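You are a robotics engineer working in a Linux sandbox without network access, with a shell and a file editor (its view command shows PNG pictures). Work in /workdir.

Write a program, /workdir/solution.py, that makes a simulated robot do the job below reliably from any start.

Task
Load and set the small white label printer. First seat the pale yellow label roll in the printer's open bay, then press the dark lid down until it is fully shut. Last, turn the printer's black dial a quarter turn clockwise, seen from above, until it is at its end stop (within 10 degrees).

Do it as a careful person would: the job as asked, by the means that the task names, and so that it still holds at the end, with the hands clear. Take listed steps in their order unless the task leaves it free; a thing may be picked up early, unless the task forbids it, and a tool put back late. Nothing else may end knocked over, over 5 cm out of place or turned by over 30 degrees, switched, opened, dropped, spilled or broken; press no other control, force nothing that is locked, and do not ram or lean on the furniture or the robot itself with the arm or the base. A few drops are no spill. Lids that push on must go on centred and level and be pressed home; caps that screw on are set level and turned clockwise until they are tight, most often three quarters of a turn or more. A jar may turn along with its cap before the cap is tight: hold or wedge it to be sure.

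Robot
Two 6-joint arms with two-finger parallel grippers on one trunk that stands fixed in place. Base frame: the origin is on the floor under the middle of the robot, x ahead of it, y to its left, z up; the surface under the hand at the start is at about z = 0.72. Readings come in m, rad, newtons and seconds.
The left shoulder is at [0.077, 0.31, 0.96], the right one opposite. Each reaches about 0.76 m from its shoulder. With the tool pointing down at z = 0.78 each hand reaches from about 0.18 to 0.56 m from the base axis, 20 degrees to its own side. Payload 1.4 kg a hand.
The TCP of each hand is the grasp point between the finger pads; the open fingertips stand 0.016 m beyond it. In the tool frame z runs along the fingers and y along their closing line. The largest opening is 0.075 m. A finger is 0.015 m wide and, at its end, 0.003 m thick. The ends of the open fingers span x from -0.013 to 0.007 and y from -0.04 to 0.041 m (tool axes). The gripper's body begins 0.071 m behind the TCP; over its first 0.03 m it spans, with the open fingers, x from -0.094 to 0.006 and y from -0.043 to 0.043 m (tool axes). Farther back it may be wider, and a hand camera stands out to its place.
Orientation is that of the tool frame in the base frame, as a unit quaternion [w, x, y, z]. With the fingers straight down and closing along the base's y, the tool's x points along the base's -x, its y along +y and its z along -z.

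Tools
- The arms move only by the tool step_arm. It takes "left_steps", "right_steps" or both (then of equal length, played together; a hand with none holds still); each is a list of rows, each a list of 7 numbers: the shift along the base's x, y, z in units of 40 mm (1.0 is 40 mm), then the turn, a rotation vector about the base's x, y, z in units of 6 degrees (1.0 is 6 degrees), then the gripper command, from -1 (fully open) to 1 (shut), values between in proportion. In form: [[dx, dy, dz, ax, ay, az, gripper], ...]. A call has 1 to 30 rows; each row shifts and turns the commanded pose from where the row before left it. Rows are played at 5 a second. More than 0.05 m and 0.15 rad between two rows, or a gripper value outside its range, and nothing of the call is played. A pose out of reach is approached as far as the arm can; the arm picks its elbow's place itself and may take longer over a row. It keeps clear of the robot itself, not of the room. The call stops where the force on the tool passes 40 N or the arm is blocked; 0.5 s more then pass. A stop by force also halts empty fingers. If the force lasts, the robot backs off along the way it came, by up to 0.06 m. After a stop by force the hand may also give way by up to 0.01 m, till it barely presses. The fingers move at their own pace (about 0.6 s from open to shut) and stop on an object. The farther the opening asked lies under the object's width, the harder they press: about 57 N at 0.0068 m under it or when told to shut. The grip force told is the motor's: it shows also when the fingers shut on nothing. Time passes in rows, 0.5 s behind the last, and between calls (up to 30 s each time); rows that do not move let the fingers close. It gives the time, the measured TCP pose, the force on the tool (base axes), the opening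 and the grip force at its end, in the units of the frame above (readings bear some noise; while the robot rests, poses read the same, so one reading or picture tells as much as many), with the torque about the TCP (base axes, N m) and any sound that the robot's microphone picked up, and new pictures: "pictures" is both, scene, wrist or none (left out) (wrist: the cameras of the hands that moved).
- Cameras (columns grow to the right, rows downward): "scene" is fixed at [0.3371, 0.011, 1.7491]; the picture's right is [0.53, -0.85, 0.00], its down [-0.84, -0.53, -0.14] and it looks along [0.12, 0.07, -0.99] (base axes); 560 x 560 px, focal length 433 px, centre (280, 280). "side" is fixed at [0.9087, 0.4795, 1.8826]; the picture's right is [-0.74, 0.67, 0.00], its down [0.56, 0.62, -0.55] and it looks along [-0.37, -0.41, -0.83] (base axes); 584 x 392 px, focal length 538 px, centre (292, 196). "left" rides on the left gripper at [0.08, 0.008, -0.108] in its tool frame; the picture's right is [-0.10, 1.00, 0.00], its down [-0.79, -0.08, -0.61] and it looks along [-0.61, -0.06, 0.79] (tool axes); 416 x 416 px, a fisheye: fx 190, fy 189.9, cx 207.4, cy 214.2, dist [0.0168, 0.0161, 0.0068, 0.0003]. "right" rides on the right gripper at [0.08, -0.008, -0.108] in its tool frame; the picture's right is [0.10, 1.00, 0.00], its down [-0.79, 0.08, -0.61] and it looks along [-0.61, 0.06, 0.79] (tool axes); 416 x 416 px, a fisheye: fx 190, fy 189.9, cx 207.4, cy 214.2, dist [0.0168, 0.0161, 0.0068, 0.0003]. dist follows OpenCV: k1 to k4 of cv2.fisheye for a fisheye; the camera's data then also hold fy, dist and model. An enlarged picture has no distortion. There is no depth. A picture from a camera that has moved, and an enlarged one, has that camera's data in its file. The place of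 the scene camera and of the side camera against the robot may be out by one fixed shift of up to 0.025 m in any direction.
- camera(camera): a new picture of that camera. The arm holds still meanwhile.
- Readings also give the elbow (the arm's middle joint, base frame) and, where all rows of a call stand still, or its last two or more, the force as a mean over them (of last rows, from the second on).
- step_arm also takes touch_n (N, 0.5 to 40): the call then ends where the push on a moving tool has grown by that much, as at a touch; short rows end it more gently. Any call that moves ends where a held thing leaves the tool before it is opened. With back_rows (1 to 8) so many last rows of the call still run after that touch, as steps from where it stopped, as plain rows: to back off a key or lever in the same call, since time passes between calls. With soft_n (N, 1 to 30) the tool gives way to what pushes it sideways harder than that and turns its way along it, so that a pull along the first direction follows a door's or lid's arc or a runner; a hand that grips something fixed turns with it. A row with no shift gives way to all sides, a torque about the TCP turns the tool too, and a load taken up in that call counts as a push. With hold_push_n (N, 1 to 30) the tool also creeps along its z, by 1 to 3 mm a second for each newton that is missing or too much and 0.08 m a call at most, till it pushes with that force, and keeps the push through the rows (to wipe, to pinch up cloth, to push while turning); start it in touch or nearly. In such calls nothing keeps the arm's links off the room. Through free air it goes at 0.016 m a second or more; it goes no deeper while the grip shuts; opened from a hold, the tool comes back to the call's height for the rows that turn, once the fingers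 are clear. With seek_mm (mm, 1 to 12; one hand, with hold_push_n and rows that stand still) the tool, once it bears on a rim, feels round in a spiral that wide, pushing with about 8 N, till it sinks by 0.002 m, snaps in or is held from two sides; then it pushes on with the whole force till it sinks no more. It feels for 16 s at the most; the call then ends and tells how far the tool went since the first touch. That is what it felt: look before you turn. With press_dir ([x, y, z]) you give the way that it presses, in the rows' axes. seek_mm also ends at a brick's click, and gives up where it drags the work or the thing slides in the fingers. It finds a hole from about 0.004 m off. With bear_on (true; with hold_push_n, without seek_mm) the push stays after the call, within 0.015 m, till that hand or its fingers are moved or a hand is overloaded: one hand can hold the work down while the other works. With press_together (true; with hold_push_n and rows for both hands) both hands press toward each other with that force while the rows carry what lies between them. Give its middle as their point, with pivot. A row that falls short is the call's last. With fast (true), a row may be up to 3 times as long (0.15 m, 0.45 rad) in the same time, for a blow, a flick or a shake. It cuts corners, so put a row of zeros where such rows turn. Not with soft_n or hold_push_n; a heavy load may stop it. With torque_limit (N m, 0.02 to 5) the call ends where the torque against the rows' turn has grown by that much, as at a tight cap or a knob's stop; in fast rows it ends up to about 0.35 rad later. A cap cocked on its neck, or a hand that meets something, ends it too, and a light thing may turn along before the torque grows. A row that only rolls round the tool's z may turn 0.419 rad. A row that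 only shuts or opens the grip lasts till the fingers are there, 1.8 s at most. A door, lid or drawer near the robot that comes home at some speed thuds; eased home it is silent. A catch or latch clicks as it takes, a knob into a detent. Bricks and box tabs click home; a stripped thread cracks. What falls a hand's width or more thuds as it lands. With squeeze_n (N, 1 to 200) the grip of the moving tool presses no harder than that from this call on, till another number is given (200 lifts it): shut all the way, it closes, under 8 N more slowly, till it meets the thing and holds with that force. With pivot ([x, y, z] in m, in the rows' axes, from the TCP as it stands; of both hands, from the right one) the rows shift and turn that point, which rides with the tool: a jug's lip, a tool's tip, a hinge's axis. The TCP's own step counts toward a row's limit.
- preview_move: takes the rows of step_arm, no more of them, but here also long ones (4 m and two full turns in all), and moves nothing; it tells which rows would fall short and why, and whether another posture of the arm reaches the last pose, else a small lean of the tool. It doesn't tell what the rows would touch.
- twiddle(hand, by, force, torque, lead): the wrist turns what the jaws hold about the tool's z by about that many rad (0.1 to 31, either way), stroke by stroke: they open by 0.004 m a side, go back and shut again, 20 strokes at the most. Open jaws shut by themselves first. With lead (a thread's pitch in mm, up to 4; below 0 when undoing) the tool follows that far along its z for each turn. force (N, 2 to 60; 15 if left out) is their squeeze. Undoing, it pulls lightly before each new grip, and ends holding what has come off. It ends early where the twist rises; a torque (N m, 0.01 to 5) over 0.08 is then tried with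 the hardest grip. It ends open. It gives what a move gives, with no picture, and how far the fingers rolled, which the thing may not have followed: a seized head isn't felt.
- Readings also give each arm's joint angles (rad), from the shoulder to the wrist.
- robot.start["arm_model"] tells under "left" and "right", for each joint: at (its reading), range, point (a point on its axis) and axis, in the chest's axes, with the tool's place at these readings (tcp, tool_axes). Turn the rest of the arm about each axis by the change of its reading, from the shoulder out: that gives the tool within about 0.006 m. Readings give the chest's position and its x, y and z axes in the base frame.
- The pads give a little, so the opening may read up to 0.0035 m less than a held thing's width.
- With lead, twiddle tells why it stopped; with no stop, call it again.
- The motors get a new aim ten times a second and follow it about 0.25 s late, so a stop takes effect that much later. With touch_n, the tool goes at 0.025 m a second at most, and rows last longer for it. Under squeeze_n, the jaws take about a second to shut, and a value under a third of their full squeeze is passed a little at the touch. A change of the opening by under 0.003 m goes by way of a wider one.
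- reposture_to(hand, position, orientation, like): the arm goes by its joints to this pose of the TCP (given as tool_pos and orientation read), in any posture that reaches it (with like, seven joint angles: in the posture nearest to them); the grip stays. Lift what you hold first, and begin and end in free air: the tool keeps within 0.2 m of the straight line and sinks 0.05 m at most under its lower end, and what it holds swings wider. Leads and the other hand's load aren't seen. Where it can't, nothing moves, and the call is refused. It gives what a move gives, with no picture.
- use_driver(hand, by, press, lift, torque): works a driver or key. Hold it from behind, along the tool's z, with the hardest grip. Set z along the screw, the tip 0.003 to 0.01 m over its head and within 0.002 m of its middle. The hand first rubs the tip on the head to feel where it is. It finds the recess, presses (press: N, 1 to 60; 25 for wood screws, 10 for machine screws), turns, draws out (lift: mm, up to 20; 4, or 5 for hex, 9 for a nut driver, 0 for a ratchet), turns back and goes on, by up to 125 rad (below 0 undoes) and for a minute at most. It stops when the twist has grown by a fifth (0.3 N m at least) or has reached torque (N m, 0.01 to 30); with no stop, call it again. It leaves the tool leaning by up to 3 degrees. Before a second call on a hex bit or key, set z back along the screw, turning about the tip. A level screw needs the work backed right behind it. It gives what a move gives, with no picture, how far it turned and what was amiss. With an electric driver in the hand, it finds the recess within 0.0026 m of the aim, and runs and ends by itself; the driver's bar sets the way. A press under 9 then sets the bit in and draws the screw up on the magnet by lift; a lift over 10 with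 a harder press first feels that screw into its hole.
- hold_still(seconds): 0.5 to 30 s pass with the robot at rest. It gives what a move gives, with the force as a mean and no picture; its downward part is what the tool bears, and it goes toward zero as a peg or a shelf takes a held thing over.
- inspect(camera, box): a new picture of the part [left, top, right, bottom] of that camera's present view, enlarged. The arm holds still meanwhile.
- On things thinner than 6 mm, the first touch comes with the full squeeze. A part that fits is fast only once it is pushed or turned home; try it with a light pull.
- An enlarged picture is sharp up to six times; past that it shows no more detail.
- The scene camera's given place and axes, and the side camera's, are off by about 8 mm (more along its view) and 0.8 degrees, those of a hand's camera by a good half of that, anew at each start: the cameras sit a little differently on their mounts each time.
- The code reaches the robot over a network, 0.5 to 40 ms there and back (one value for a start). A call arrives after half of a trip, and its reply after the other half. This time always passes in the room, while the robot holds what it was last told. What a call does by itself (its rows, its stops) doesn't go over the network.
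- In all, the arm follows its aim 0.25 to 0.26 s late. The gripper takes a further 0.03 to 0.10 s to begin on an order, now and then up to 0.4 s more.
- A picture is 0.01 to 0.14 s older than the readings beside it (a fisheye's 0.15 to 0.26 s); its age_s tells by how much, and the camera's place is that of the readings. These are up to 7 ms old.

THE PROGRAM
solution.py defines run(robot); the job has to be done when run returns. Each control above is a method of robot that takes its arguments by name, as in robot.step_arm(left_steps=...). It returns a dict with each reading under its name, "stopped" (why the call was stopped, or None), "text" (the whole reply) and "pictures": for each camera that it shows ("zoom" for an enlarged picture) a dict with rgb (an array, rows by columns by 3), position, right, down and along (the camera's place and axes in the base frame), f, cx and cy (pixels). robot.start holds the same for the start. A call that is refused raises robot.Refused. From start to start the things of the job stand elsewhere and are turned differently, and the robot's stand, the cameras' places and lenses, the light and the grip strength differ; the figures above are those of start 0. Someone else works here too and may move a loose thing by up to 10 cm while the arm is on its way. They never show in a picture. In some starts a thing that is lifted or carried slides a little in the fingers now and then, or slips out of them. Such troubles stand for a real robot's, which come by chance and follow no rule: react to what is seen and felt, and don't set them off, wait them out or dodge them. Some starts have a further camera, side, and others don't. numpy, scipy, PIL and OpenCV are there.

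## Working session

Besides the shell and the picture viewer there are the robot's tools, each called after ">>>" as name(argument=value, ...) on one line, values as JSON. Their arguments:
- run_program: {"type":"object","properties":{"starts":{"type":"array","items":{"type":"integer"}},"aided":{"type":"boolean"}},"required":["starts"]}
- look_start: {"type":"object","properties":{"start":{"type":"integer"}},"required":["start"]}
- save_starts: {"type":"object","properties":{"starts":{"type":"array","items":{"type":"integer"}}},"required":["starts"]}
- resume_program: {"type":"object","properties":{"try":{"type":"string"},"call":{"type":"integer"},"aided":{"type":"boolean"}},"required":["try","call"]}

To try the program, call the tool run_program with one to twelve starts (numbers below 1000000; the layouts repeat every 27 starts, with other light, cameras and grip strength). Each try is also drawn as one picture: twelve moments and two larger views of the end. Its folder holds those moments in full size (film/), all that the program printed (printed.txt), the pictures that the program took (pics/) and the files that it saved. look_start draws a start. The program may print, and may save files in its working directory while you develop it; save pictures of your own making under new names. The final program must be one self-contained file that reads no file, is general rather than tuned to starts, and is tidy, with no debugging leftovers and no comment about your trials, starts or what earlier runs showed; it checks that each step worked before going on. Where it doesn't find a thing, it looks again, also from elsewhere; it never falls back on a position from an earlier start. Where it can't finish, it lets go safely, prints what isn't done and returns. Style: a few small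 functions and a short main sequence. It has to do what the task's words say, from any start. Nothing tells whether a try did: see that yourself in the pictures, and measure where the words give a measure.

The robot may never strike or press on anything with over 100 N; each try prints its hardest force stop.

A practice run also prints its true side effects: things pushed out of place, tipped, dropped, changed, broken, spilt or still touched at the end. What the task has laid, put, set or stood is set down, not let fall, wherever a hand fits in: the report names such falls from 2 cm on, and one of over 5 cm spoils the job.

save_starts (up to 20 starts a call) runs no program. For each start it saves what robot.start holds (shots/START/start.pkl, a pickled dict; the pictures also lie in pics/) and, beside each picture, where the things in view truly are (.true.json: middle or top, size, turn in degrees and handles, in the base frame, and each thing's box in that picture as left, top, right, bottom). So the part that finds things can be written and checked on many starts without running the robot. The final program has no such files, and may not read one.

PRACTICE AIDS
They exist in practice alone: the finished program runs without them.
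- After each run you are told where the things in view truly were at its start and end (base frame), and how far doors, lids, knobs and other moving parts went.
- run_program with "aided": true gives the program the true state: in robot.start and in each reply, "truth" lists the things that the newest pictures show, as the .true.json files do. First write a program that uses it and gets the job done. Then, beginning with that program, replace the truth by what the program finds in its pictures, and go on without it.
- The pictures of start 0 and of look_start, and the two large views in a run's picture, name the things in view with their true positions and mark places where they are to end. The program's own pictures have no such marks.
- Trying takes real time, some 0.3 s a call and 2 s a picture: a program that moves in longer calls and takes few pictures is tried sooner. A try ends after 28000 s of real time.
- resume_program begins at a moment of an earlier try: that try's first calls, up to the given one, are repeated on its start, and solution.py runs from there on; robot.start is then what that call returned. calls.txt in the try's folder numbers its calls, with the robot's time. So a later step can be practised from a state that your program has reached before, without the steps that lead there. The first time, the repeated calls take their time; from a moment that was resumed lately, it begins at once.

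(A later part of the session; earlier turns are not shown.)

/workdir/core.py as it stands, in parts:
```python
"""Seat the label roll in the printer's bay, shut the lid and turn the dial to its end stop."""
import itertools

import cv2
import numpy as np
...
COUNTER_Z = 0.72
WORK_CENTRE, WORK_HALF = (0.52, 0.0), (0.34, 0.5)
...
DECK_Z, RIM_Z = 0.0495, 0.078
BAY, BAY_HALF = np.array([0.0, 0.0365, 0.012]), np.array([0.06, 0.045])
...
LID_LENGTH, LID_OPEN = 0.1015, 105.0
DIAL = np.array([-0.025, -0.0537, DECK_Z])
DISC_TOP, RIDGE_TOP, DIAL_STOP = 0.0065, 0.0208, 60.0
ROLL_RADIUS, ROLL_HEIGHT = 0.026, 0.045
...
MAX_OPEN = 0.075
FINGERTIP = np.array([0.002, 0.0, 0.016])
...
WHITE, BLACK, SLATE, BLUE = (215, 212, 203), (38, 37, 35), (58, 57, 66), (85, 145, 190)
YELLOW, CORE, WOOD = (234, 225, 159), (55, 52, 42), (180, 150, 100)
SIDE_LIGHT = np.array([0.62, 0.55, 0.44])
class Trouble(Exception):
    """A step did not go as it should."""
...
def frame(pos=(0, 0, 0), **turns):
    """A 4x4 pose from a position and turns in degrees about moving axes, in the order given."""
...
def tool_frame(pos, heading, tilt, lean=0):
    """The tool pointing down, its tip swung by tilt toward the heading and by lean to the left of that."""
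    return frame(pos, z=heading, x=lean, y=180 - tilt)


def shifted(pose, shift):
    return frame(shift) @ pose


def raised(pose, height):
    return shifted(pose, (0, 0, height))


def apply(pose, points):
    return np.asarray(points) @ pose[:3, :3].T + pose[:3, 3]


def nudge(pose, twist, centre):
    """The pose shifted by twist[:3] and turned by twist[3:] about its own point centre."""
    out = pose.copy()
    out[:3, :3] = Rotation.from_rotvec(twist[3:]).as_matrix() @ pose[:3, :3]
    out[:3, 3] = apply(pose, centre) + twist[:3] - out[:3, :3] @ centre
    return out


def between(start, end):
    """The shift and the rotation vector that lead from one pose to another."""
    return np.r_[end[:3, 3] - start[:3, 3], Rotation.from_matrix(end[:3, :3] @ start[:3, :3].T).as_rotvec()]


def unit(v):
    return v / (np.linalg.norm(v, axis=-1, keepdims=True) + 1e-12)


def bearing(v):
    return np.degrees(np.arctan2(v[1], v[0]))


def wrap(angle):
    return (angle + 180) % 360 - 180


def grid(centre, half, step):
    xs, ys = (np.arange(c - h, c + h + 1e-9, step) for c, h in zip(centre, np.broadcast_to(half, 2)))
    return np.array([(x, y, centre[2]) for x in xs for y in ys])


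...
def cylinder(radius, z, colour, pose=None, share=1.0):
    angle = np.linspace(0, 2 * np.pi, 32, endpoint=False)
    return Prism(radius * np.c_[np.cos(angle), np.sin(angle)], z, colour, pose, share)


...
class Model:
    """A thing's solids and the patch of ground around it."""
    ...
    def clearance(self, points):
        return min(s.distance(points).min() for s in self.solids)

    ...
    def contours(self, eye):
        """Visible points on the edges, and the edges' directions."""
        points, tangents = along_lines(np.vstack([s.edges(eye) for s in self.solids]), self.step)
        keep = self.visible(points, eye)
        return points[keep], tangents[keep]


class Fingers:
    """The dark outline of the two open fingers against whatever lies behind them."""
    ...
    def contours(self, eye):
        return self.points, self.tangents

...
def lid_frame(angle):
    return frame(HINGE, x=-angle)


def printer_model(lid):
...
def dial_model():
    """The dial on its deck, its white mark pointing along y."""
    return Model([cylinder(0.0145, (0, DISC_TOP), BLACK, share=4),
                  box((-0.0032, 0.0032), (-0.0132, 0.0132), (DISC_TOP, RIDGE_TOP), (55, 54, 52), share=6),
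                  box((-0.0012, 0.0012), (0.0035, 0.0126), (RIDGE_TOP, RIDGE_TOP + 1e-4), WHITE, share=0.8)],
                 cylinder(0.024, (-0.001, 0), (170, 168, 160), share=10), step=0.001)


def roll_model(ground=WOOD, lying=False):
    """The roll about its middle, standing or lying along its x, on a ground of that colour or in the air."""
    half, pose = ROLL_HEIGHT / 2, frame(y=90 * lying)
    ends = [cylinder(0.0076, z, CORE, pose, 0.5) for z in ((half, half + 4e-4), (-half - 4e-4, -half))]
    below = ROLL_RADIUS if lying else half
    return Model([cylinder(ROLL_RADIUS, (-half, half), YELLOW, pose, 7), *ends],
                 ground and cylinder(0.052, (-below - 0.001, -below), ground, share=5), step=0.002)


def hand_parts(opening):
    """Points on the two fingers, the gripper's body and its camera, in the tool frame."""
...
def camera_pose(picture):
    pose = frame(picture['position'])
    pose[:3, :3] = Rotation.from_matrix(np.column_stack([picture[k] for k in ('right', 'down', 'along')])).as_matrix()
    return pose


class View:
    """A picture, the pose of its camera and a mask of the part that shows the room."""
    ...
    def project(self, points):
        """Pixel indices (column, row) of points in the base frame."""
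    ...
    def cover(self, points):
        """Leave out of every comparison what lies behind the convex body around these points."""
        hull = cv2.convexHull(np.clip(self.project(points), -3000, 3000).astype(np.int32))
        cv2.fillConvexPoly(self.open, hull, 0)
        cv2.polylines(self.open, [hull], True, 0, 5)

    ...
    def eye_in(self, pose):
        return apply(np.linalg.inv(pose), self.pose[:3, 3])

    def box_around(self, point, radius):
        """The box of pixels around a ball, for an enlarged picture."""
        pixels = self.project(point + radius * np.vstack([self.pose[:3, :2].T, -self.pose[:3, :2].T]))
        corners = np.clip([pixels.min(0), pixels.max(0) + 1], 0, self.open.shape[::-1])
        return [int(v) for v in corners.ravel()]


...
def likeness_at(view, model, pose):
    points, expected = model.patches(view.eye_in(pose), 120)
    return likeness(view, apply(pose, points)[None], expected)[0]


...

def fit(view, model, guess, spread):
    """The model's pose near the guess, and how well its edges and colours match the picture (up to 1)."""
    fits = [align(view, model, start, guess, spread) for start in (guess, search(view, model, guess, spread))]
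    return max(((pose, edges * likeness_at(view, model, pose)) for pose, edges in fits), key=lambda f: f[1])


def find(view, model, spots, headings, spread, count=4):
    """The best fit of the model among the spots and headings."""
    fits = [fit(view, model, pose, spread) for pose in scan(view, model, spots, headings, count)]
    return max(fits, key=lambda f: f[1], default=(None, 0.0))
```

```bash
cd /workdir && cp hand.py hand_old.py && cat > hand.py <<'E'


# ---------------------------------------------------------------- the arms

WRIST, WRIST_LINK, SHOULDER_OUT, ARM_SPAN = (-0.044, 0, -0.166), 0.074, 0.02, 0.516
ROW_UNITS = np.repeat([0.04, np.radians(6)], 3)
MOST_LAG = np.array([0.02, 0.02, 0.045, 0.09, 0.09, 0.09])
PARK, CARRY_HEIGHT, HELD_WIDTH, LET_GO = np.array([0.25, 0.33, 1.02]), 0.13, 0.038, 0.062


class Hand:
    """One arm, its readings corrected by what its camera has seen."""

    def __init__(self, robot, side):
        self.robot, self.side, self.reading = robot, side, robot.start
        self.base = np.add(robot.start['chest position'], (*robot.start['arm_model'][side]['point'][0][:2], 0))
        self.offset, self.skew, self.lag = np.zeros(3), frame(), np.zeros(6)
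        self.aim, self.opening, self.taken_at = self.read_pose(), MAX_OPEN, None
        picture = robot.start['pictures'][side]
        fingers, _ = fit(View(picture, camera_pose(picture)), Fingers(self.width), self.aim, [0.004] * 6)
        self.mount = np.linalg.inv(fingers) @ camera_pose(picture)

    def read(self, name):
        return np.asarray(self.reading[f'{self.side}_{name}'])

    def read_pose(self):
        pose = frame(self.read('tool_pos'))
        pose[:3, :3] = Rotation.from_quat(np.roll(self.read('orientation'), -1)).as_matrix()
        return pose

    @property
    def width(self):
        return float(self.read('gripper_width'))

    @property
    def pose(self):
        return shifted(self.read_pose(), self.offset) @ self.skew

    def correct(self, true):
        """Take this as the tool's true pose."""
        read = self.read_pose()
        self.offset = (true - read)[:3, 3]
        self.skew[:3, :3] = read[:3, :3].T @ true[:3, :3]

    def as_read(self, pose):
        return shifted(pose, -self.offset) @ self.skew.T

    def view(self):
        """A new picture, less the part that the fingers hide."""
        view = View(self.robot.camera(camera=self.side)['pictures'][self.side], self.pose @ self.mount)
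        for finger in hand_parts(self.width)[:2]:
            view.cover(apply(self.pose, finger))
        return view

    def radial(self, point):
        return bearing(point - self.base)

    def slack(self, pose):
        """How much farther the arm could stretch with its tool at this pose."""
        pose = self.as_read(pose)
        wrist = apply(pose, WRIST) - self.base
        out = unit(wrist * (1, 1, 0))
        link = -unit(out * (out @ pose[:3, 2]) + (0, 0, pose[2, 2]))
        return ARM_SPAN - np.linalg.norm(wrist + WRIST_LINK * link - SHOULDER_OUT * out)

    def first_in_reach(self, poses, spare):
        """The first of the poses that leaves the arm so much to spare, or else the nearest."""
        return max(poses, key=lambda pose: min(self.slack(pose), spare))

    def reaching(self, pose, spare=0.03):
        """The pose, tilted as much more as the arm needs to get there."""
        return self.first_in_reach([pose @ frame(y=-more) for more in range(30)], spare)

    def drive(self, aims, pace=0.03, rest=2):
        """Lead the commanded pose through the aims in straight lines."""
        rows, grip = [], 1 - 2 * self.opening / MAX_OPEN
        for aim in aims:
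            step = between(self.aim, aim)
            count = int(max(np.linalg.norm(step[:3]) / pace, np.linalg.norm(step[3:]) / 0.1)) + 1
            rows += [[*(step / count / ROW_UNITS).tolist(), grip]] * count
            self.aim = aim
        rows += [[0] * 6 + [grip]] * rest
        for first in range(0, len(rows), 30):
            self.reading = self.robot.step_arm(**{f'{self.side}_steps': rows[first:first + 30]})
            short = self.reading['stopped'] or 'out of reach' in self.reading['text']
            if short:
                self.aim, self.lag = self.read_pose(), np.zeros(6)
            if self.taken_at is not None and self.width < HELD_WIDTH:
                self.taken_at = None
                raise Trouble('the roll slipped out of the fingers')
            if short:
                raise Trouble(self.reading['stopped'] or f'the {self.side} arm cannot reach that far')

    def travel(self, *goals, pace=0.03):
        self.lag = np.zeros(6)
        self.drive([self.as_read(goal) for goal in goals], pace)

    def step(self, goal, pace=0.03):
        """A short move that allows for the lag found so far."""
        self.drive([nudge(self.as_read(goal), self.lag, np.zeros(3))], pace)

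    def settle(self, goal, within=0.003, tries=5):
        """Go to the pose, leading the soft joints by as much as they lag."""
        for _ in range(tries):
            self.step(goal)
            missing = between(self.pose, goal)
            error = np.abs(missing * (1, 1, 1, 0.1, 0.1, 0.1)).max()
            if error < within:
                return
            self.lag = np.clip(self.lag + 0.8 * missing, -MOST_LAG, MOST_LAG)
        if error > 0.015:
            raise Trouble(f'something is in the way of the {self.side} hand')

    def swing_up(self, height):
        """Rise by the shoulder alone, so that the friction of the other joints cannot bend the path."""
        arm = apply(self.aim, WRIST) - self.base
        turn = np.cross(arm, (0, 0, 1)) * height / np.sum(arm[:2] ** 2)
        shoulder = apply(np.linalg.inv(self.aim), self.base)
        self.drive([nudge(self.aim, np.r_[0, 0, 0, turn], shoulder)], pace=0.015)

    def grip(self, opening):
        self.opening, self.taken_at = opening, None
        self.drive([], rest=6)

    def take(self):
        self.grip(0)
        if self.width < HELD_WIDTH:
            self.grip(MAX_OPEN)
            raise Trouble('the fingers missed the roll')
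        self.taken_at = self.pose

    def carry(self, goal):
        """Lift what is held over the printer's rim and bring it to the pose."""
        if self.pose[2, 3] < self.taken_at[2, 3] + CARRY_HEIGHT / 2:
            self.swing_up(0.05)
        lifted = raised(self.pose, self.taken_at[2, 3] + CARRY_HEIGHT - self.pose[2, 3])
        self.travel(self.reaching(lifted, 0.02), self.reaching(goal, 0.02))

    def set_down(self, goal):
        """Lower what is held until it rests at the pose, and let go of it."""
        self.settle(self.reaching(raised(goal, 0.08), 0.015), 0.005)
        self.settle(raised(goal, 0.04), 0.004)
        self.settle(raised(goal, 0.012))
        self.settle(raised(goal, -0.002), 0.004, tries=2)
        self.grip(LET_GO)

    def put_back(self):
        if self.taken_at is not None:
            self.carry(raised(self.taken_at, CARRY_HEIGHT))
            self.set_down(self.taken_at)

    def park(self):
        """Rise clear of the things and draw back out of the cameras' way."""
        home = tool_frame(PARK * (1, np.sign(self.base[1]), 1), 0, 0)
        if self.pose[2, 3] < COUNTER_Z + 0.15:
            self.swing_up(0.08)
        if np.linalg.norm(between(self.pose, home)) > 0.06:
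            self.travel(home)
E
cat > task.py <<'E'


# ---------------------------------------------------------------- looking the job over

Overview = namedtuple('Overview', 'wide close printer lid')
Roll = namedtuple('Roll', 'pose lying')


def overhead_views(robot, hands):
    """Views of the counter, each with the name of its camera if that is fixed; the hands' come last."""
    for hand in hands:
        hand.park()
    for name in ('scene', 'side'):
        if name in robot.start['pictures']:
            picture = robot.camera(camera=name)['pictures'][name]
            yield View(picture, camera_pose(picture)), name
    for hand, heading in itertools.product(hands, (40, 0)):
        heading *= -np.sign(hand.base[1])
        hand.travel(tool_frame(apply(frame(hand.base, z=heading), (0.42, 0, 0)), heading, 0))
        view = hand.view()
        hand.park()
        yield view, None


def best_fit(fits, sure, least, name):
    """The first of the (result, quality) pairs that is sure, or else the best one if it will do."""
    best, quality = None, least
    for result, its_quality in fits:
        if its_quality > quality:
            best, quality = result, its_quality
        if quality > sure:
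            break
    if best is None:
        raise Trouble(f'the {name} cannot be made out')
    return best


def overview(robot, wide, camera):
    """The printer and the angle of its lid in a view of the counter, made sure of in an enlarged picture."""
    def search_for(lid):
        spots = grid((*WORK_CENTRE, COUNTER_Z), WORK_HALF, 0.016)
        pose, quality = find(wide, printer_model(lid), spots, range(0, 360, 20), [0.01] * 5 + [0.15], 3)
        return (pose, lid), quality

    printer, lid = best_fit(map(search_for, (LID_OPEN, 0)), 0.5, 0.33, 'printer')
    close = wide
    if camera:
        picture = robot.inspect(camera=camera, box=wide.box_around(apply(printer, (0, 0, 0.05)), 0.15))['pictures']['zoom']
        close = View(picture, camera_pose(picture))
    for _ in range(2):
        printer, _ = fit(close, printer_model(lid), printer, [0.005] * 3 + [0.02] * 3)
    lid = max((0, 12, 30, 50, 70, 90, LID_OPEN), key=lambda angle: match(close, printer_model(angle), printer))
    return Overview(wide, close, printer, lid)


def survey(robot, hands, read):
    """The printer's pose on the counter and what read tells of it, from the first view that shows both."""
    trouble = None
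    for view, camera in overhead_views(robot, hands):
        try:
            seen = overview(robot, view, camera)
            return frame((*seen.printer[:2, 3], COUNTER_Z), z=bearing(seen.printer[:, 0])), read(seen)
        except (Trouble, robot.Refused) as unclear:
            trouble = unclear
    raise Trouble(trouble)


def find_roll(view, spots, lying, ground=WOOD):
    """The best fit of the roll with its middle near one of the spots."""
    spread = [0.008] * 3 + [0.02, 0.02, 0.2 * lying]
    return find(view, roll_model(ground, lying), spots, range(0, 180, 30 if lying else 180), spread, 3)


def read_roll(seen):
    """How the roll stands or lies, in the printer's frame: in the bay, on the counter or on the deck."""
    level = frame(seen.printer[:3, 3], z=bearing(seen.printer[:, 0]))
    places = [(seen.close, grid(BAY, BAY_HALF - 0.022, 0.003), SHADE), (seen.wide, grid((0, 0, 0), 0.45, 0.007), WOOD),
              (seen.close, grid((0, -0.06, DECK_Z), (0.065, 0.026), 0.003), SHADE)]

    def search_for(lying, place):
        view, spots, ground = place
        spots = spots + (0, 0, middle_height(lying))
        pose, quality = find_roll(view, apply(level, spots), lying, ground)
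        pose = np.linalg.inv(level) @ pose
        return Roll(frame((*pose[:2, 3], spots[0, 2]), z=bearing(pose[:, 0])), lying), quality

    return best_fit(itertools.starmap(search_for, itertools.product((False, True), places)), 0.5, 0.36, 'roll')


def read_lid(seen):
    return seen.lid


def read_dial(seen):
    """The dial's angle, clockwise from the printer's y."""
    heading = bearing(seen.printer[:, 0])
    pose, quality = find(seen.close, dial_model(), grid(apply(seen.printer, DIAL), 0.003, 0.001),
                         heading - np.arange(-65, 70, 5), [0.002] * 3 + [0, 0, 0.08], 1)
    if quality < 0.25:
        raise Trouble('the dial cannot be made out')
    return wrap(heading - bearing(pose[:, 0]))


def sight_printer(hand, view, printer, lid, reach=0.0):
    """Correct the hand's height and turn by a view of the printer; returns the printer as this hand finds it."""
    seen, quality = find(view, printer_model(lid), grid(printer[:3, 3], reach, 0.008), [bearing(printer[:, 0])],
                         [0.015] * 3 + [0.05] * 3, 2)
    if quality < 0.3:
        raise Trouble('the printer is not where it was')
    true = printer @ np.linalg.inv(seen) @ hand.pose
    error = between(true, hand.read_pose())
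    if abs(error[2]) > 0.035 or np.linalg.norm(error[3:]) > 0.2:
        raise Trouble('the printer does not stand as it did')
    slide = error[:3] * (1, 1, 0)
    hand.correct(shifted(true, slide))
    return shifted(printer, slide)


def sight_roll(hand, roll, reach, least=0.3):
    pose, quality = find_roll(hand.view(), grid(roll.pose[:3, 3], reach, 0.005), roll.lying)
    if quality < least:
        raise Trouble('the roll is not where it was')
    return Roll(frame(pose[:3, 3], z=bearing(pose[:, 0])), roll.lying)


# ---------------------------------------------------------------- the three steps

def on_roll(middle, heading, tilt):
    """The tool at a roll, the fingers' front edges passing a little above its middle."""
    return tool_frame(middle + (0, 0, 0.006 + 0.007 / np.sin(np.radians(tilt))), heading, tilt)


def plan_loading(hand, printer, roll):
    """The grasp, and the tool's pose and the roll's middle in the bay, with the most room at one common tilt."""
    obstacles = Model([*printer_model(LID_OPEN).solids, cylinder(0.0136, (0, RIDGE_TOP), BLACK, frame(DIAL))])

    def room(pose, opening):
        points = apply(np.linalg.inv(printer) @ pose, np.vstack(hand_parts(opening)))
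        points = np.vstack([points, points + (0, 0, 0.04)])
        return min(obstacles.clearance(points), points[:, 2].min(), hand.slack(pose) / 2, 0.012)

    middle = roll.pose[:3, 3]
    turns = (0, 15, -15, 30, -30, 45, -45)
    if roll.lying:
        across = wrap(2 * (bearing(roll.pose[:, 1]) - hand.radial(middle))) / 2
        turns = (across, across + 15, across - 15)
    plans = []
    for tilt in range(26, 57, 2):
        grasps = [on_roll(middle, hand.radial(middle) + turn, tilt) for turn in turns]
        grasp = max(grasps, key=lambda pose: room(pose, MAX_OPEN))
        spots = [BAY + (0, back, middle_height(roll.lying)) for back in (0, 0.003, 0.006, 0.009)]
        seats = [(on_roll(spot, 90 + turn, tilt), spot) for spot in spots for turn in (0, 5, -5)]
        seat, spot = max(seats, key=lambda s: room(printer @ s[0], LET_GO))
        plans.append((min(room(grasp, MAX_OPEN), room(printer @ seat, LET_GO)), grasp, seat, spot))
    most, *plan = max(plans, key=lambda p: p[0])
    if most < -0.003:
        raise Trouble('the hand cannot get at the roll')
    return plan


def approach_roll(hand, printer, roll):
    """Come down to just above the roll, starting over whenever it is seen to have been moved."""
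    height = 0.12
    for _ in range(8):
        grasp, _, _ = plan_loading(hand, printer, roll)
        hand.travel(hand.reaching(raised(grasp, height)))
        before, roll = roll, sight_roll(hand, roll, 0.12)
        moved = np.linalg.norm(between(before.pose, roll.pose)[:3]) > 0.02
        if height < 0.1 and not moved:
            return roll
        height = 0.12 if moved else 0.05
    raise Trouble('the roll does not stay put')


def pick_roll(hand, roll, grasp):
    """Take the roll; returns its pose in the tool's frame."""
    hand.settle(grasp, 0.002)
    seen = sight_roll(hand, roll, 0.01, least=0.15)
    if np.linalg.norm(between(roll.pose, seen.pose)[:3]) > 0.008:
        raise Trouble('the roll is not between the fingers')
    hand.take()
    return np.linalg.inv(hand.pose) @ seen.pose


def load_roll(hand, printer, roll):
    hand.opening = MAX_OPEN
    hand.travel(hand.reaching(printer @ tool_frame(BAY + (0, -0.1, 0.16), 90, 30), 0.05))
    printer = sight_printer(hand, hand.view(), printer, LID_OPEN, 0.048)
    roll = approach_roll(hand, printer, Roll(printer @ roll.pose, roll.lying))
    grasp, seat, spot = plan_loading(hand, printer, roll)
    held = pick_roll(hand, roll, grasp)
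    hand.carry(printer @ shifted(seat, (0, -0.025, 0.11)))
    view, model = hand.view(), roll_model(None, roll.lying)
    guess = hand.pose @ held
    starts = [align(view, model, raised(guess, -sunk), guess, [0.005] * 3 + [0.06] * 3) for sunk in (0, 0.005, 0.01)]
    seen, _ = max(starts, key=lambda f: f[1])
    held = np.linalg.inv(hand.pose) @ seen
    view.cover(apply(seen, np.vstack([model.solids[0].foot, model.solids[0].top])))
    printer = sight_printer(hand, view, printer, LID_OPEN)
    hand.set_down(printer @ shifted(seat, spot - apply(seat, held[:3, 3])))


def roll_is_seated(roll):
    return np.all(np.abs(roll.pose[:3, 3] - BAY) < (*BAY_HALF, 0.03))


def with_tip_at(point, pose):
    return shifted(pose, point - apply(pose, FINGERTIP))


def shut_lid(hand, printer, lid):
    """Swing the lid over from behind with the shut fingertips, then press it home."""
    heading = bearing(printer[:, 1]) + 75

    def over_lid(angle, gap):
        tip = apply(printer @ lid_frame(angle), (0.04, -0.08, 0.0025 + gap))
        return with_tip_at(tip, hand.reaching(with_tip_at(tip, tool_frame(tip, heading, 25))))

    hand.opening = 0
    hand.travel(hand.reaching(tool_frame(apply(printer, (0.1, 0.06, 0.22)), heading, 25), 0.05))
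    printer = sight_printer(hand, hand.view(), printer, lid, 0.048)
    hand.travel(hand.reaching(raised(over_lid(lid, 0.03), 0.07)))
    hand.settle(over_lid(lid, 0.03), 0.004)
    hand.travel(*[over_lid(angle, 0.002) for angle in np.arange(lid, 10, -15)], pace=0.01)
    hand.settle(over_lid(0, 0.01), 0.004)
    hand.step(over_lid(0, -0.012), pace=0.006)


def turn_dial(hand, printer, dial):
    """Straddle the dial's ridge, close lightly on it and turn until the soft wrist bears against the stop."""
    def on_dial(angle, height=0.0):
        tip = apply(printer, DIAL + (0, 0, DISC_TOP + 0.003 + height))
        leans = sorted(range(-30, 31), key=abs)
        poses = [with_tip_at(tip, tool_frame(tip, bearing(printer[:, 1]) - angle, tilt, lean)) for lean in leans]
        return hand.first_in_reach(poses, 0.025)

    hand.opening = 0.024
    hand.travel(hand.reaching(printer @ tool_frame(DIAL + (0, 0, 0.1), 120, 25), 0.04))
    printer = sight_printer(hand, hand.view(), printer, 0, 0.048)
    above = apply(printer, DIAL + (0, 0, 0.05))
    tilt = max(range(20, 46), key=lambda t: min(hand.slack(tool_frame(above, hand.radial(above), t)), 0.035))
    hand.settle(on_dial(dial, 0.03), 0.004)
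    printer = sight_printer(hand, hand.view(), printer, 0)
    hand.settle(on_dial(dial), 0.002)
    try:
        hand.grip(0.007)
        for angle in np.linspace(dial, DIAL_STOP + 8, 9)[1:]:
            hand.step(on_dial(angle))
    finally:
        hand.grip(0.024)


# ---------------------------------------------------------------- the job

def carry_out(robot, hands, hand, read, is_done, act, tries=5):
    """Look, and act on what is seen, until a look shows that the step is done."""
    printer, state = survey(robot, hands, read)
    while not is_done(state):
        if tries == 0:
            raise Trouble('it did not come off in several tries')
        tries -= 1
        try:
            act(hand, printer, state)
        except Trouble as trouble:
            print(f'Looking again: {trouble}')
            hand.put_back()
        printer, state = survey(robot, hands, read)


def run(robot):
    hands = left, right = Hand(robot, 'left'), Hand(robot, 'right')
    steps = {'seating the roll': (left, read_roll, roll_is_seated, load_roll),
             'shutting the lid': (right, read_lid, lambda lid: lid == 0, shut_lid),
             'turning the dial': (left, read_dial, lambda dial: dial > DIAL_STOP - 5, turn_dial)}
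    for done, step in enumerate(steps.values()):
        try:
            carry_out(robot, hands, *step)
        except (Trouble, robot.Refused) as trouble:
            print(f'Not done: {", ".join(list(steps)[done:])} ({trouble})')
            return
    print('Done: the roll is seated, the lid is shut and the dial is at its stop.')
E
python - <<'E'
s=open('core.py').read()
s=s.replace("import itertools\n","import itertools\nfrom collections import namedtuple\n")
s=s.replace("YELLOW, CORE, WOOD = (234, 225, 159), (55, 52, 42), (180, 150, 100)","YELLOW, CORE, WOOD, SHADE = (234, 225, 159), (55, 52, 42), (180, 150, 100), (150, 148, 140)")
s=s.replace('''def roll_model(ground=WOOD, lying=False):''','''def middle_height(lying):
    return ROLL_RADIUS if lying else ROLL_HEIGHT / 2


def roll_model(ground=WOOD, lying=False):''')
s=s.replace("    below = ROLL_RADIUS if lying else half\n","    below = middle_height(lying)\n")
s=s.replace('''def fit(view, model, guess, spread):''','''def match(view, model, pose):
    """How well the model's edges and colours match the picture at just this pose (up to 1)."""
    return align(view, model, pose, pose, np.zeros(6))[1] * likeness_at(view, model, pose)


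def fit(view, model, guess, spread):''')
s=s.replace('''"""The model's pose near the guess, and how well its edges and colours match the picture (up to 1)."""''','''"""The model's pose near the guess, and how well it matches the picture there."""''')
s=s.replace("    return max(fits, key=lambda f: f[1], default=(None, 0.0))","    return max(fits, key=lambda f: f[1], default=(frame(), 0.0))")
open('core.py','w').write(s)
E
cat > devtail.py <<'E'


# ---- development logging
import pickle as _pickle, time as _time
_print, _out = print, open('log.txt', 'w')


def print(*a):
    _print(*a, file=_out, flush=True)
    if str(a[0]).startswith(('Not done', 'Looking')):
        _print(*a)


_log = []


def _overlay(view, model, pose, scale=2):
    im = view.rgb.copy()
    im[view.open == 0] *= 0.7
    im = cv2.resize(im.astype(np.uint8), None, fx=scale, fy=scale, interpolation=cv2.INTER_CUBIC)
    p, _ = model.contours(view.eye_in(pose))
    for u, v in (view.project(apply(pose, p)) + .5) * scale - .5:
        if abs(u) < 5000 and abs(v) < 5000:
            cv2.circle(im, (int(round(u * 8)), int(round(v * 8))), 7, (255, 0, 255), -1, cv2.LINE_AA, 3)
    return im


def _kind(model):
    n = len(model.solids)
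    return 'printer' if n > 5 else 'dial' if model.step == 0.001 else 'roll'


_find = find


def find(view, model, spots, headings, spread, count=4):
    t = _time.process_time()
    pose, q = _find(view, model, spots, headings, spread, count)
    print('  find#%d' % len(_log), _kind(model), 'q %.2f' % q, np.round(pose[:3, 3], 4), 'yaw %.1f' % bearing(pose[:, 0]), 'nh', len(headings), 'f %d' % view.camera['f'], 'cpu %.1f' % (_time.process_time() - t))
    _log.append((view, model, pose, q))
    return pose, q


def _brief(r):
    return [(t['name'][-5:], t['now']) if 'now' in t else (t['name'][-5:], t.get('centre'), t.get('yaw'), t.get('tilt')) for t in r.get('truth', [])
            if t['name'] in ('label roll', 'price label printer', 'label roll lid', 'price dial')]


_overview = overview


def overview(robot, wide, camera):
    o = _overview(robot, wide, camera)
    print('  overview#%d' % len(_log), camera, np.round(o.printer[:3, 3], 4), 'yaw %.1f' % bearing(o.printer[:, 0]), 'lid', o.lid,
          [round(float(match(o.close, printer_model(a), o.printer)), 2) for a in (0, 12, 30, 90, 105)])
    _log.append((o.close, printer_model(o.lid), o.printer, 0))
    return o


_survey = survey


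def survey(robot, hands, read):
    p, s = _survey(robot, hands, read)
    print('SURVEY', read.__name__, (np.round(s.pose[:3, 3], 4), round(bearing(s.pose[:, 0])), s.lying) if isinstance(s, Roll) else round(float(s), 1))
    return p, s


_sight = sight_printer


def sight_printer(hand, *a):
    p = _sight(hand, *a)
    print('  sighted', np.round(p[:3, 3], 4), 'dz %.4f' % hand.offset[2], 'skew', np.round(np.degrees(Rotation.from_matrix(hand.skew[:3, :3]).as_rotvec()), 1))
    return p


_plan = plan_loading


def plan_loading(hand, printer, roll):
    g, s, spot = _plan(hand, printer, roll)
    print('  plan tilt %.0f heading %.0f radial %.0f slack %.3f %.3f' % (np.degrees(np.arccos(-g[2, 2])), bearing(g[:, 2]), hand.radial(g[:3, 3]), hand.slack(g), hand.slack(printer @ s)), spot, 'turn %.0f' % (bearing(s[:, 2]) - 90))
    return g, s, spot


_align = align


def align(view, model, pose, guess, spread):
    p, e = _align(view, model, pose, guess, spread)
    if getattr(model, 'ground', 1) is None:
        print('  held#%d share %.2f' % (len(_log), e), np.round(between(guess, p) * (1000, 1000, 1000, 57, 57, 57), 1))
        _log.append((view, model, p, e))
    return p, e


_drive = Hand.drive


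def _move(self, *a, **kw):
    try:
        _drive(self, *a, **kw)
    finally:
        e = between(self.aim, self.read_pose()) + self.lag
        print('   mv', self.side[0], 't', self.reading['time'], np.round(self.pose[:3, 3], 4), 'err', np.round(e[:3] * 1000, 1), np.round(np.degrees(e[3:]), 1),
              'lag', np.round(self.lag * (1000, 1000, 1000, 57, 57, 57)).astype(int), 'F', self.read('force'), 'M', self.read('torque'), 'w', self.read('gripper_width'), self.read('grasp_force'), 'slack %.3f' % self.slack(self.pose), self.reading['stopped'] or '',
              [l for l in self.reading['text'].split('\n') if not l.startswith(('left_', 'right_', 'chest', 'time', 'left joints', 'right joints', 'stopped', 'truth'))] or '')


Hand.drive = _move
_run = run


class _Spy:
    def __init__(self, robot):
        self._r = robot

    def __getattr__(self, name):
        return getattr(self._r, name)

    def camera(self, **kw):
        r = self._r.camera(**kw)
        if r.get('truth'):
            print('   TRUE', kw['camera'], _brief(r))
        return r


def run(robot):
    try:
        _run(_Spy(robot))
    finally:
        for k, (view, model, pose, quality) in enumerate(_log):
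            im = _overlay(view, model, pose)
            cv2.putText(im, '%d q%.2f' % (k, quality), (10, 40), 0, 1.2, (0, 255, 0), 2)
            cv2.imwrite('fit%02d.jpg' % k, im[..., ::-1])
        _pickle.dump([dict(camera=v.camera, cam=v.pose, open=np.packbits(v.open), kind=_kind(m), pose=p, q=q) for v, m, p, q in _log], open('fits.pkl', 'wb'))
E
cat core.py hand.py task.py devtail.py > solution.py; cat core.py hand.py task.py > full.py; python -c "import full"; wc -l full.py
```

```text
870 full.py
```

```bash
cd /workdir && export OMP_NUM_THREADS=1 OPENBLAS_NUM_THREADS=1 && cat > t12.py <<'E'
import sys,pickle,time,glob,json
import full
from full import *
log=[]
_f=full.find
def f(view,model,spots,headings,spread,count=4):
    t=time.process_time();p,q=_f(view,model,spots,headings,spread,count);log.append('%.2f/%.1fs'%(q,time.process_time()-t));return p,q
full.find=f
for s in map(int,sys.argv[2:]):
    st=pickle.load(open(f'shots/{s}/start.pkl','rb'))
    T={}
    for fn in glob.glob(f'shots/{s}/**/*.true.json',recursive=True):
        d=json.load(open(fn))
        for t in (d if isinstance(d,list) else d.get('things',d)): T[t['name']]=t
    tp=frame([*T['price label printer']['centre'][:2],.72],z=T['price label printer']['yaw'])
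    pic=st['pictures'].get(sys.argv[1])
    if pic is None: continue
    log.clear();t=time.process_time()
    try:
        o=overview(None,View(pic,camera_pose(pic)),None)
        r=read_roll(o)
        print(s,'lid',o.lid,np.round(between(tp,o.printer)*(1000,1000,1000,57,57,57)),np.round((r.pose[:3,3]-apply(np.linalg.inv(tp),T['label roll']['centre']))*1000),r.lying,log,'%.1f'%(time.process_time()-t))
    except Trouble as e: print(s,e,log)
E
python t12.py scene 0 1 2 3 4 5 & python t12.py side 0 1 2 3 4 5 > a.txt; wait; echo side; cat a.txt
```

```text
0 lid 105.0 [ 11. -10.  23.  -0.  -2.  -0.] [-1. -1.  0.] False ['0.70/5.3s', '0.03/1.1s', '0.74/2.0s'] 14.5
1 lid 105.0 [-1.  0. 23. -1. -0.  0.] [-2. -1.  0.] False ['0.77/5.1s', '-0.01/0.8s', '0.72/1.5s'] 12.3
2 lid 105.0 [ 5. 17. 15. -1. -0.  1.] [-2.  0.  0.] False ['0.72/6.9s', '0.15/1.3s', '0.72/1.5s'] 16.0
3 lid 105.0 [-21.   3.   2.  -2.   1.   1.] [-4. -0.  0.] False ['0.74/4.7s', '0.09/0.4s', '0.72/1.8s'] 12.8
4 lid 105.0 [12. 13. 15. -1. -1. -0.] [-2. -3.  0.] False ['0.71/5.4s', '0.05/0.8s', '0.79/1.4s'] 13.0
5 lid 105.0 [  5. -19.   7.  -2.  -1.  -0.] [-1. -5.  0.] False ['0.62/5.3s', '0.05/1.2s', '0.75/1.5s'] 14.0
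side
0 lid 105.0 [ 0.  1. 15. -2.  0.  0.] [-4. -1.  0.] False ['0.73/5.2s', '0.09/1.3s', '0.72/2.1s'] 15.4
1 lid 105.0 [-6.  1.  1. -1.  1. -0.] [-6.  4.  0.] False ['0.74/4.8s', '0.08/0.4s', '0.70/1.7s'] 12.4
2 lid 105.0 [-16.   1.  14.  -1.   0.   1.] [-4.  1.  0.] False ['0.76/7.0s', '0.12/0.5s', '0.75/1.6s'] 15.5
3 lid 105.0 [-15.   2.  11.  -1.   1.  -0.] [-9.  1.  0.] False ['0.59/4.7s', '0.07/1.4s', '0.68/2.1s'] 13.8
4 lid 105.0 [-7.  7.  9. -1. -0.  1.] [-5.  1.  0.] False ['0.72/5.0s', '0.15/0.8s', '0.75/1.5s'] 12.2
5 lid 105.0 [-8. -7. 17. -1. -0.  1.] [-5.  2.  0.] False ['0.71/4.7s', '0.11/1.0s', '0.68/1.5s'] 13.1
```

>>> run_program(starts=[2,9,15], aided=true)

```text
start 2: the program ran to its end; ended at 204 s after 67 calls; force stops 0; side effects: none; picture: runs/011_start2/film.png
truly, at the start (base frame, m): label roll middle [0.705, 0.166, 0.742], turned -119.0 degrees; label roll bay top [0.607, -0.041, 0.732], turned -135.0 degrees; label roll lid middle [0.651, -0.085, 0.855], turned to 105.0 degrees (shut 0.0, open 105.0); price dial middle [0.561, 0.04, 0.777], turned to -30.0 degrees (shut -60.0, open 60.0); parcel middle [0.488, -0.233, 0.755], turned -138.0 degrees; print key middle [0.514, -0.002, 0.777], slid to -0.0 (shut 0.0, open 0.002); marker pen middle [0.359, -0.323, 0.729], turned -60.0 degrees; price label printer middle [0.581, -0.015, 0.759], turned -135.0 degrees; pen pot middle [0.44, -0.409, 0.769], turned -135.0 degrees; price label printer cord middle [0.645, -0.109, 0.751]; price label printer plug middle [0.664, -0.155, 0.741], turned -135.0 degrees
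truly, at the end (base frame, m): label roll middle [0.602, -0.044, 0.754], turned -154.0 degrees; label roll bay top [0.604, -0.046, 0.732], turned -138.0 degrees; label roll lid middle [0.602, -0.043, 0.801], turned to -0.0 degrees (shut 0.0, open 105.0); price dial middle [0.562, 0.038, 0.777], turned to 60.0 degrees (shut -60.0, open 60.0); marker pen middle [0.359, -0.323, 0.729], turned -60.0 degrees; pen pot middle [0.44, -0.409, 0.769], turned -135.0 degrees; parcel middle [0.488, -0.233, 0.755], turned -138.0 degrees; till zero key middle [0.355, -0.68, 0.823], slid to -0.0 (shut 0.0, open 0.002); empty tape core middle [0.58, -0.368, 0.73], turned -135.0 degrees; till one key middle [0.377, -0.702, 0.823], slid to -0.0 (shut 0.0, open 0.002); till cash key middle [0.313, -0.723, 0.823], slid to -0.0 (shut 0.0, open 0.002); embossing lever middle [0.592, -0.507, 0.797], turned to -30.0 degrees (shut -30.0, open 0.0); till two key middle [0.357, -0.723, 0.823], slid to -0.0 (shut 0.0, open 0.002)
truly, parts that move: label roll lid turns from 0 (shut) to 105 (open) degrees: 105 at the start, -0 to 105 on the way, -0 at the end; price dial turns from -60 (shut) to 60 (open) degrees: -30 at the start, -30.8 to 60 on the way, 60 at the end; print key slides from 0 (shut) to 2 (open) mm: -0 at the start, -0 to -0 on the way, -0 at the end; till zero key slides from 0 (shut) to 2 (open) mm: -0 at the start, -0 to -0 on the way, -0 at the end; till one key slides from 0 (shut) to 2 (open) mm: -0 at the start, -0 to -0 on the way, -0 at the end; till cash key slides from 0 (shut) to 2 (open) mm: -0 at the start, -0 to -0 on the way, -0 at the end; embossing lever turns from -30 (shut) to 0 (open) degrees: -30 at the start, -30 to -30 on the way, -30 at the end; spray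 bottle trigger turns from 0 (shut) to 20 (open) degrees: -0 at the start, -0 to -0 on the way, -0 at the end

start 9: the program ran to its end; ended at 156 s after 58 calls; force stops 0; side effects: none; picture: runs/011_start9/film.png
truly, at the start (base frame, m): label roll middle [0.527, 0.053, 0.742], turned -159.0 degrees; label roll bay top [0.607, -0.112, 0.732], turned -135.0 degrees; label roll lid middle [0.651, -0.156, 0.855], turned to 105.0 degrees (shut 0.0, open 105.0); price dial middle [0.561, -0.03, 0.777], turned to -30.0 degrees (shut -60.0, open 60.0); print key middle [0.514, -0.073, 0.777], slid to -0.0 (shut 0.0, open 0.002); parcel middle [0.488, -0.304, 0.755], turned -138.0 degrees; marker pen middle [0.359, -0.394, 0.729], turned -60.0 degrees; price label printer middle [0.581, -0.086, 0.759], turned -135.0 degrees; pen pot middle [0.44, -0.479, 0.769], turned -135.0 degrees
truly, at the end (base frame, m): label roll middle [0.615, -0.118, 0.754], turned -175.0 degrees; label roll bay top [0.607, -0.111, 0.732], turned -135.0 degrees; label roll lid middle [0.652, -0.155, 0.855], turned to 105.0 degrees (shut 0.0, open 105.0); price dial middle [0.561, -0.03, 0.777], turned to 60.0 degrees (shut -60.0, open 60.0); marker pen middle [0.359, -0.394, 0.729], turned -60.0 degrees; pen pot middle [0.44, -0.479, 0.769], turned -135.0 degrees; parcel middle [0.488, -0.304, 0.755], turned -138.0 degrees; print key middle [0.514, -0.072, 0.777], slid to -0.0 (shut 0.0, open 0.002)
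truly, parts that move: label roll lid turns from 0 (shut) to 105 (open) degrees: 105 at the start, 104.9 to 105 on the way, 105 at the end; price dial turns from -60 (shut) to 60 (open) degrees: -30 at the start, -30.1 to 60 on the way, 60 at the end; print key slides from 0 (shut) to 2 (open) mm: -0 at the start, -0 to -0 on the way, -0 at the end

start 15: the program ran to its end; ended at 262 s after 84 calls; force stops 0; side effects: none; picture: runs/011_start15/film.png
truly, at the start (base frame, m): label roll middle [0.584, 0.157, 0.742], turned -114.0 degrees; label roll bay top [0.571, -0.006, 0.732], turned -135.0 degrees; label roll lid middle [0.616, -0.05, 0.855], turned to 105.0 degrees (shut 0.0, open 105.0); price dial middle [0.525, 0.076, 0.777], turned to -30.0 degrees (shut -60.0, open 60.0); parcel middle [0.453, -0.198, 0.755], turned -138.0 degrees; marker pen middle [0.323, -0.288, 0.729], turned -60.0 degrees; print key middle [0.479, 0.033, 0.777], slid to -0.0 (shut 0.0, open 0.002); pen pot middle [0.405, -0.373, 0.769], turned -135.0 degrees; price label printer middle [0.546, 0.02, 0.759], turned -135.0 degrees; price label printer cord middle [0.61, -0.074, 0.751]; empty tape core middle [0.545, -0.332, 0.73], turned -135.0 degrees; price label printer plug middle [0.629, -0.12, 0.741], turned -135.0 degrees; memo block middle [0.607, -0.281, 0.731], turned -138.0 degrees
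truly, at the end (base frame, m): label roll middle [0.575, -0.003, 0.754], turned -146.0 degrees; label roll lid middle [0.569, -0.003, 0.801], turned to -0.0 degrees (shut 0.0, open 105.0); price dial middle [0.525, 0.076, 0.777], turned to 60.0 degrees (shut -60.0, open 60.0); marker pen middle [0.323, -0.288, 0.729], turned -60.0 degrees; pen pot middle [0.405, -0.373, 0.769], turned -135.0 degrees; parcel middle [0.453, -0.198, 0.755], turned -138.0 degrees; till zero key middle [0.32, -0.645, 0.823], slid to -0.0 (shut 0.0, open 0.002); till one key middle [0.342, -0.667, 0.823], slid to -0.0 (shut 0.0, open 0.002); embossing lever middle [0.557, -0.472, 0.797], turned to -30.0 degrees (shut -30.0, open 0.0); empty tape core middle [0.545, -0.332, 0.73], turned -135.0 degrees; till cash key middle [0.277, -0.687, 0.823], slid to -0.0 (shut 0.0, open 0.002); till two key middle [0.321, -0.687, 0.823], slid to -0.0 (shut 0.0, open 0.002); till four key middle [0.364, -0.689, 0.823], slid to -0.0 (shut 0.0, open 0.002); till three key middle [0.301, -0.708, 0.823], slid to -0.0 (shut 0.0, open 0.002); embossing press middle [0.546, -0.461, 0.743], turned -135.0 degrees; till five key middle [0.343, -0.709, 0.823], slid to -0.0 (shut 0.0, open 0.002)
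truly, parts that move: label roll lid turns from 0 (shut) to 105 (open) degrees: 105 at the start, -0 to 105 on the way, -0 at the end; price dial turns from -60 (shut) to 60 (open) degrees: -30 at the start, -30 to 60 on the way, 60 at the end; print key slides from 0 (shut) to 2 (open) mm: -0 at the start, -0 to -0 on the way, -0 at the end; till zero key slides from 0 (shut) to 2 (open) mm: -0 at the start, -0 to -0 on the way, -0 at the end; till one key slides from 0 (shut) to 2 (open) mm: -0 at the start, -0 to -0 on the way, -0 at the end; embossing lever turns from -30 (shut) to 0 (open) degrees: -30 at the start, -30 to -30 on the way, -30 at the end; till cash key slides from 0 (shut) to 2 (open) mm: -0 at the start, -0 to -0 on the way, -0 at the end; till two key slides from 0 (shut) to 2 (open) mm: -0 at the start, -0 to -0 on the way, -0 at the end
Looking again: the roll slipped out of the fingers
```

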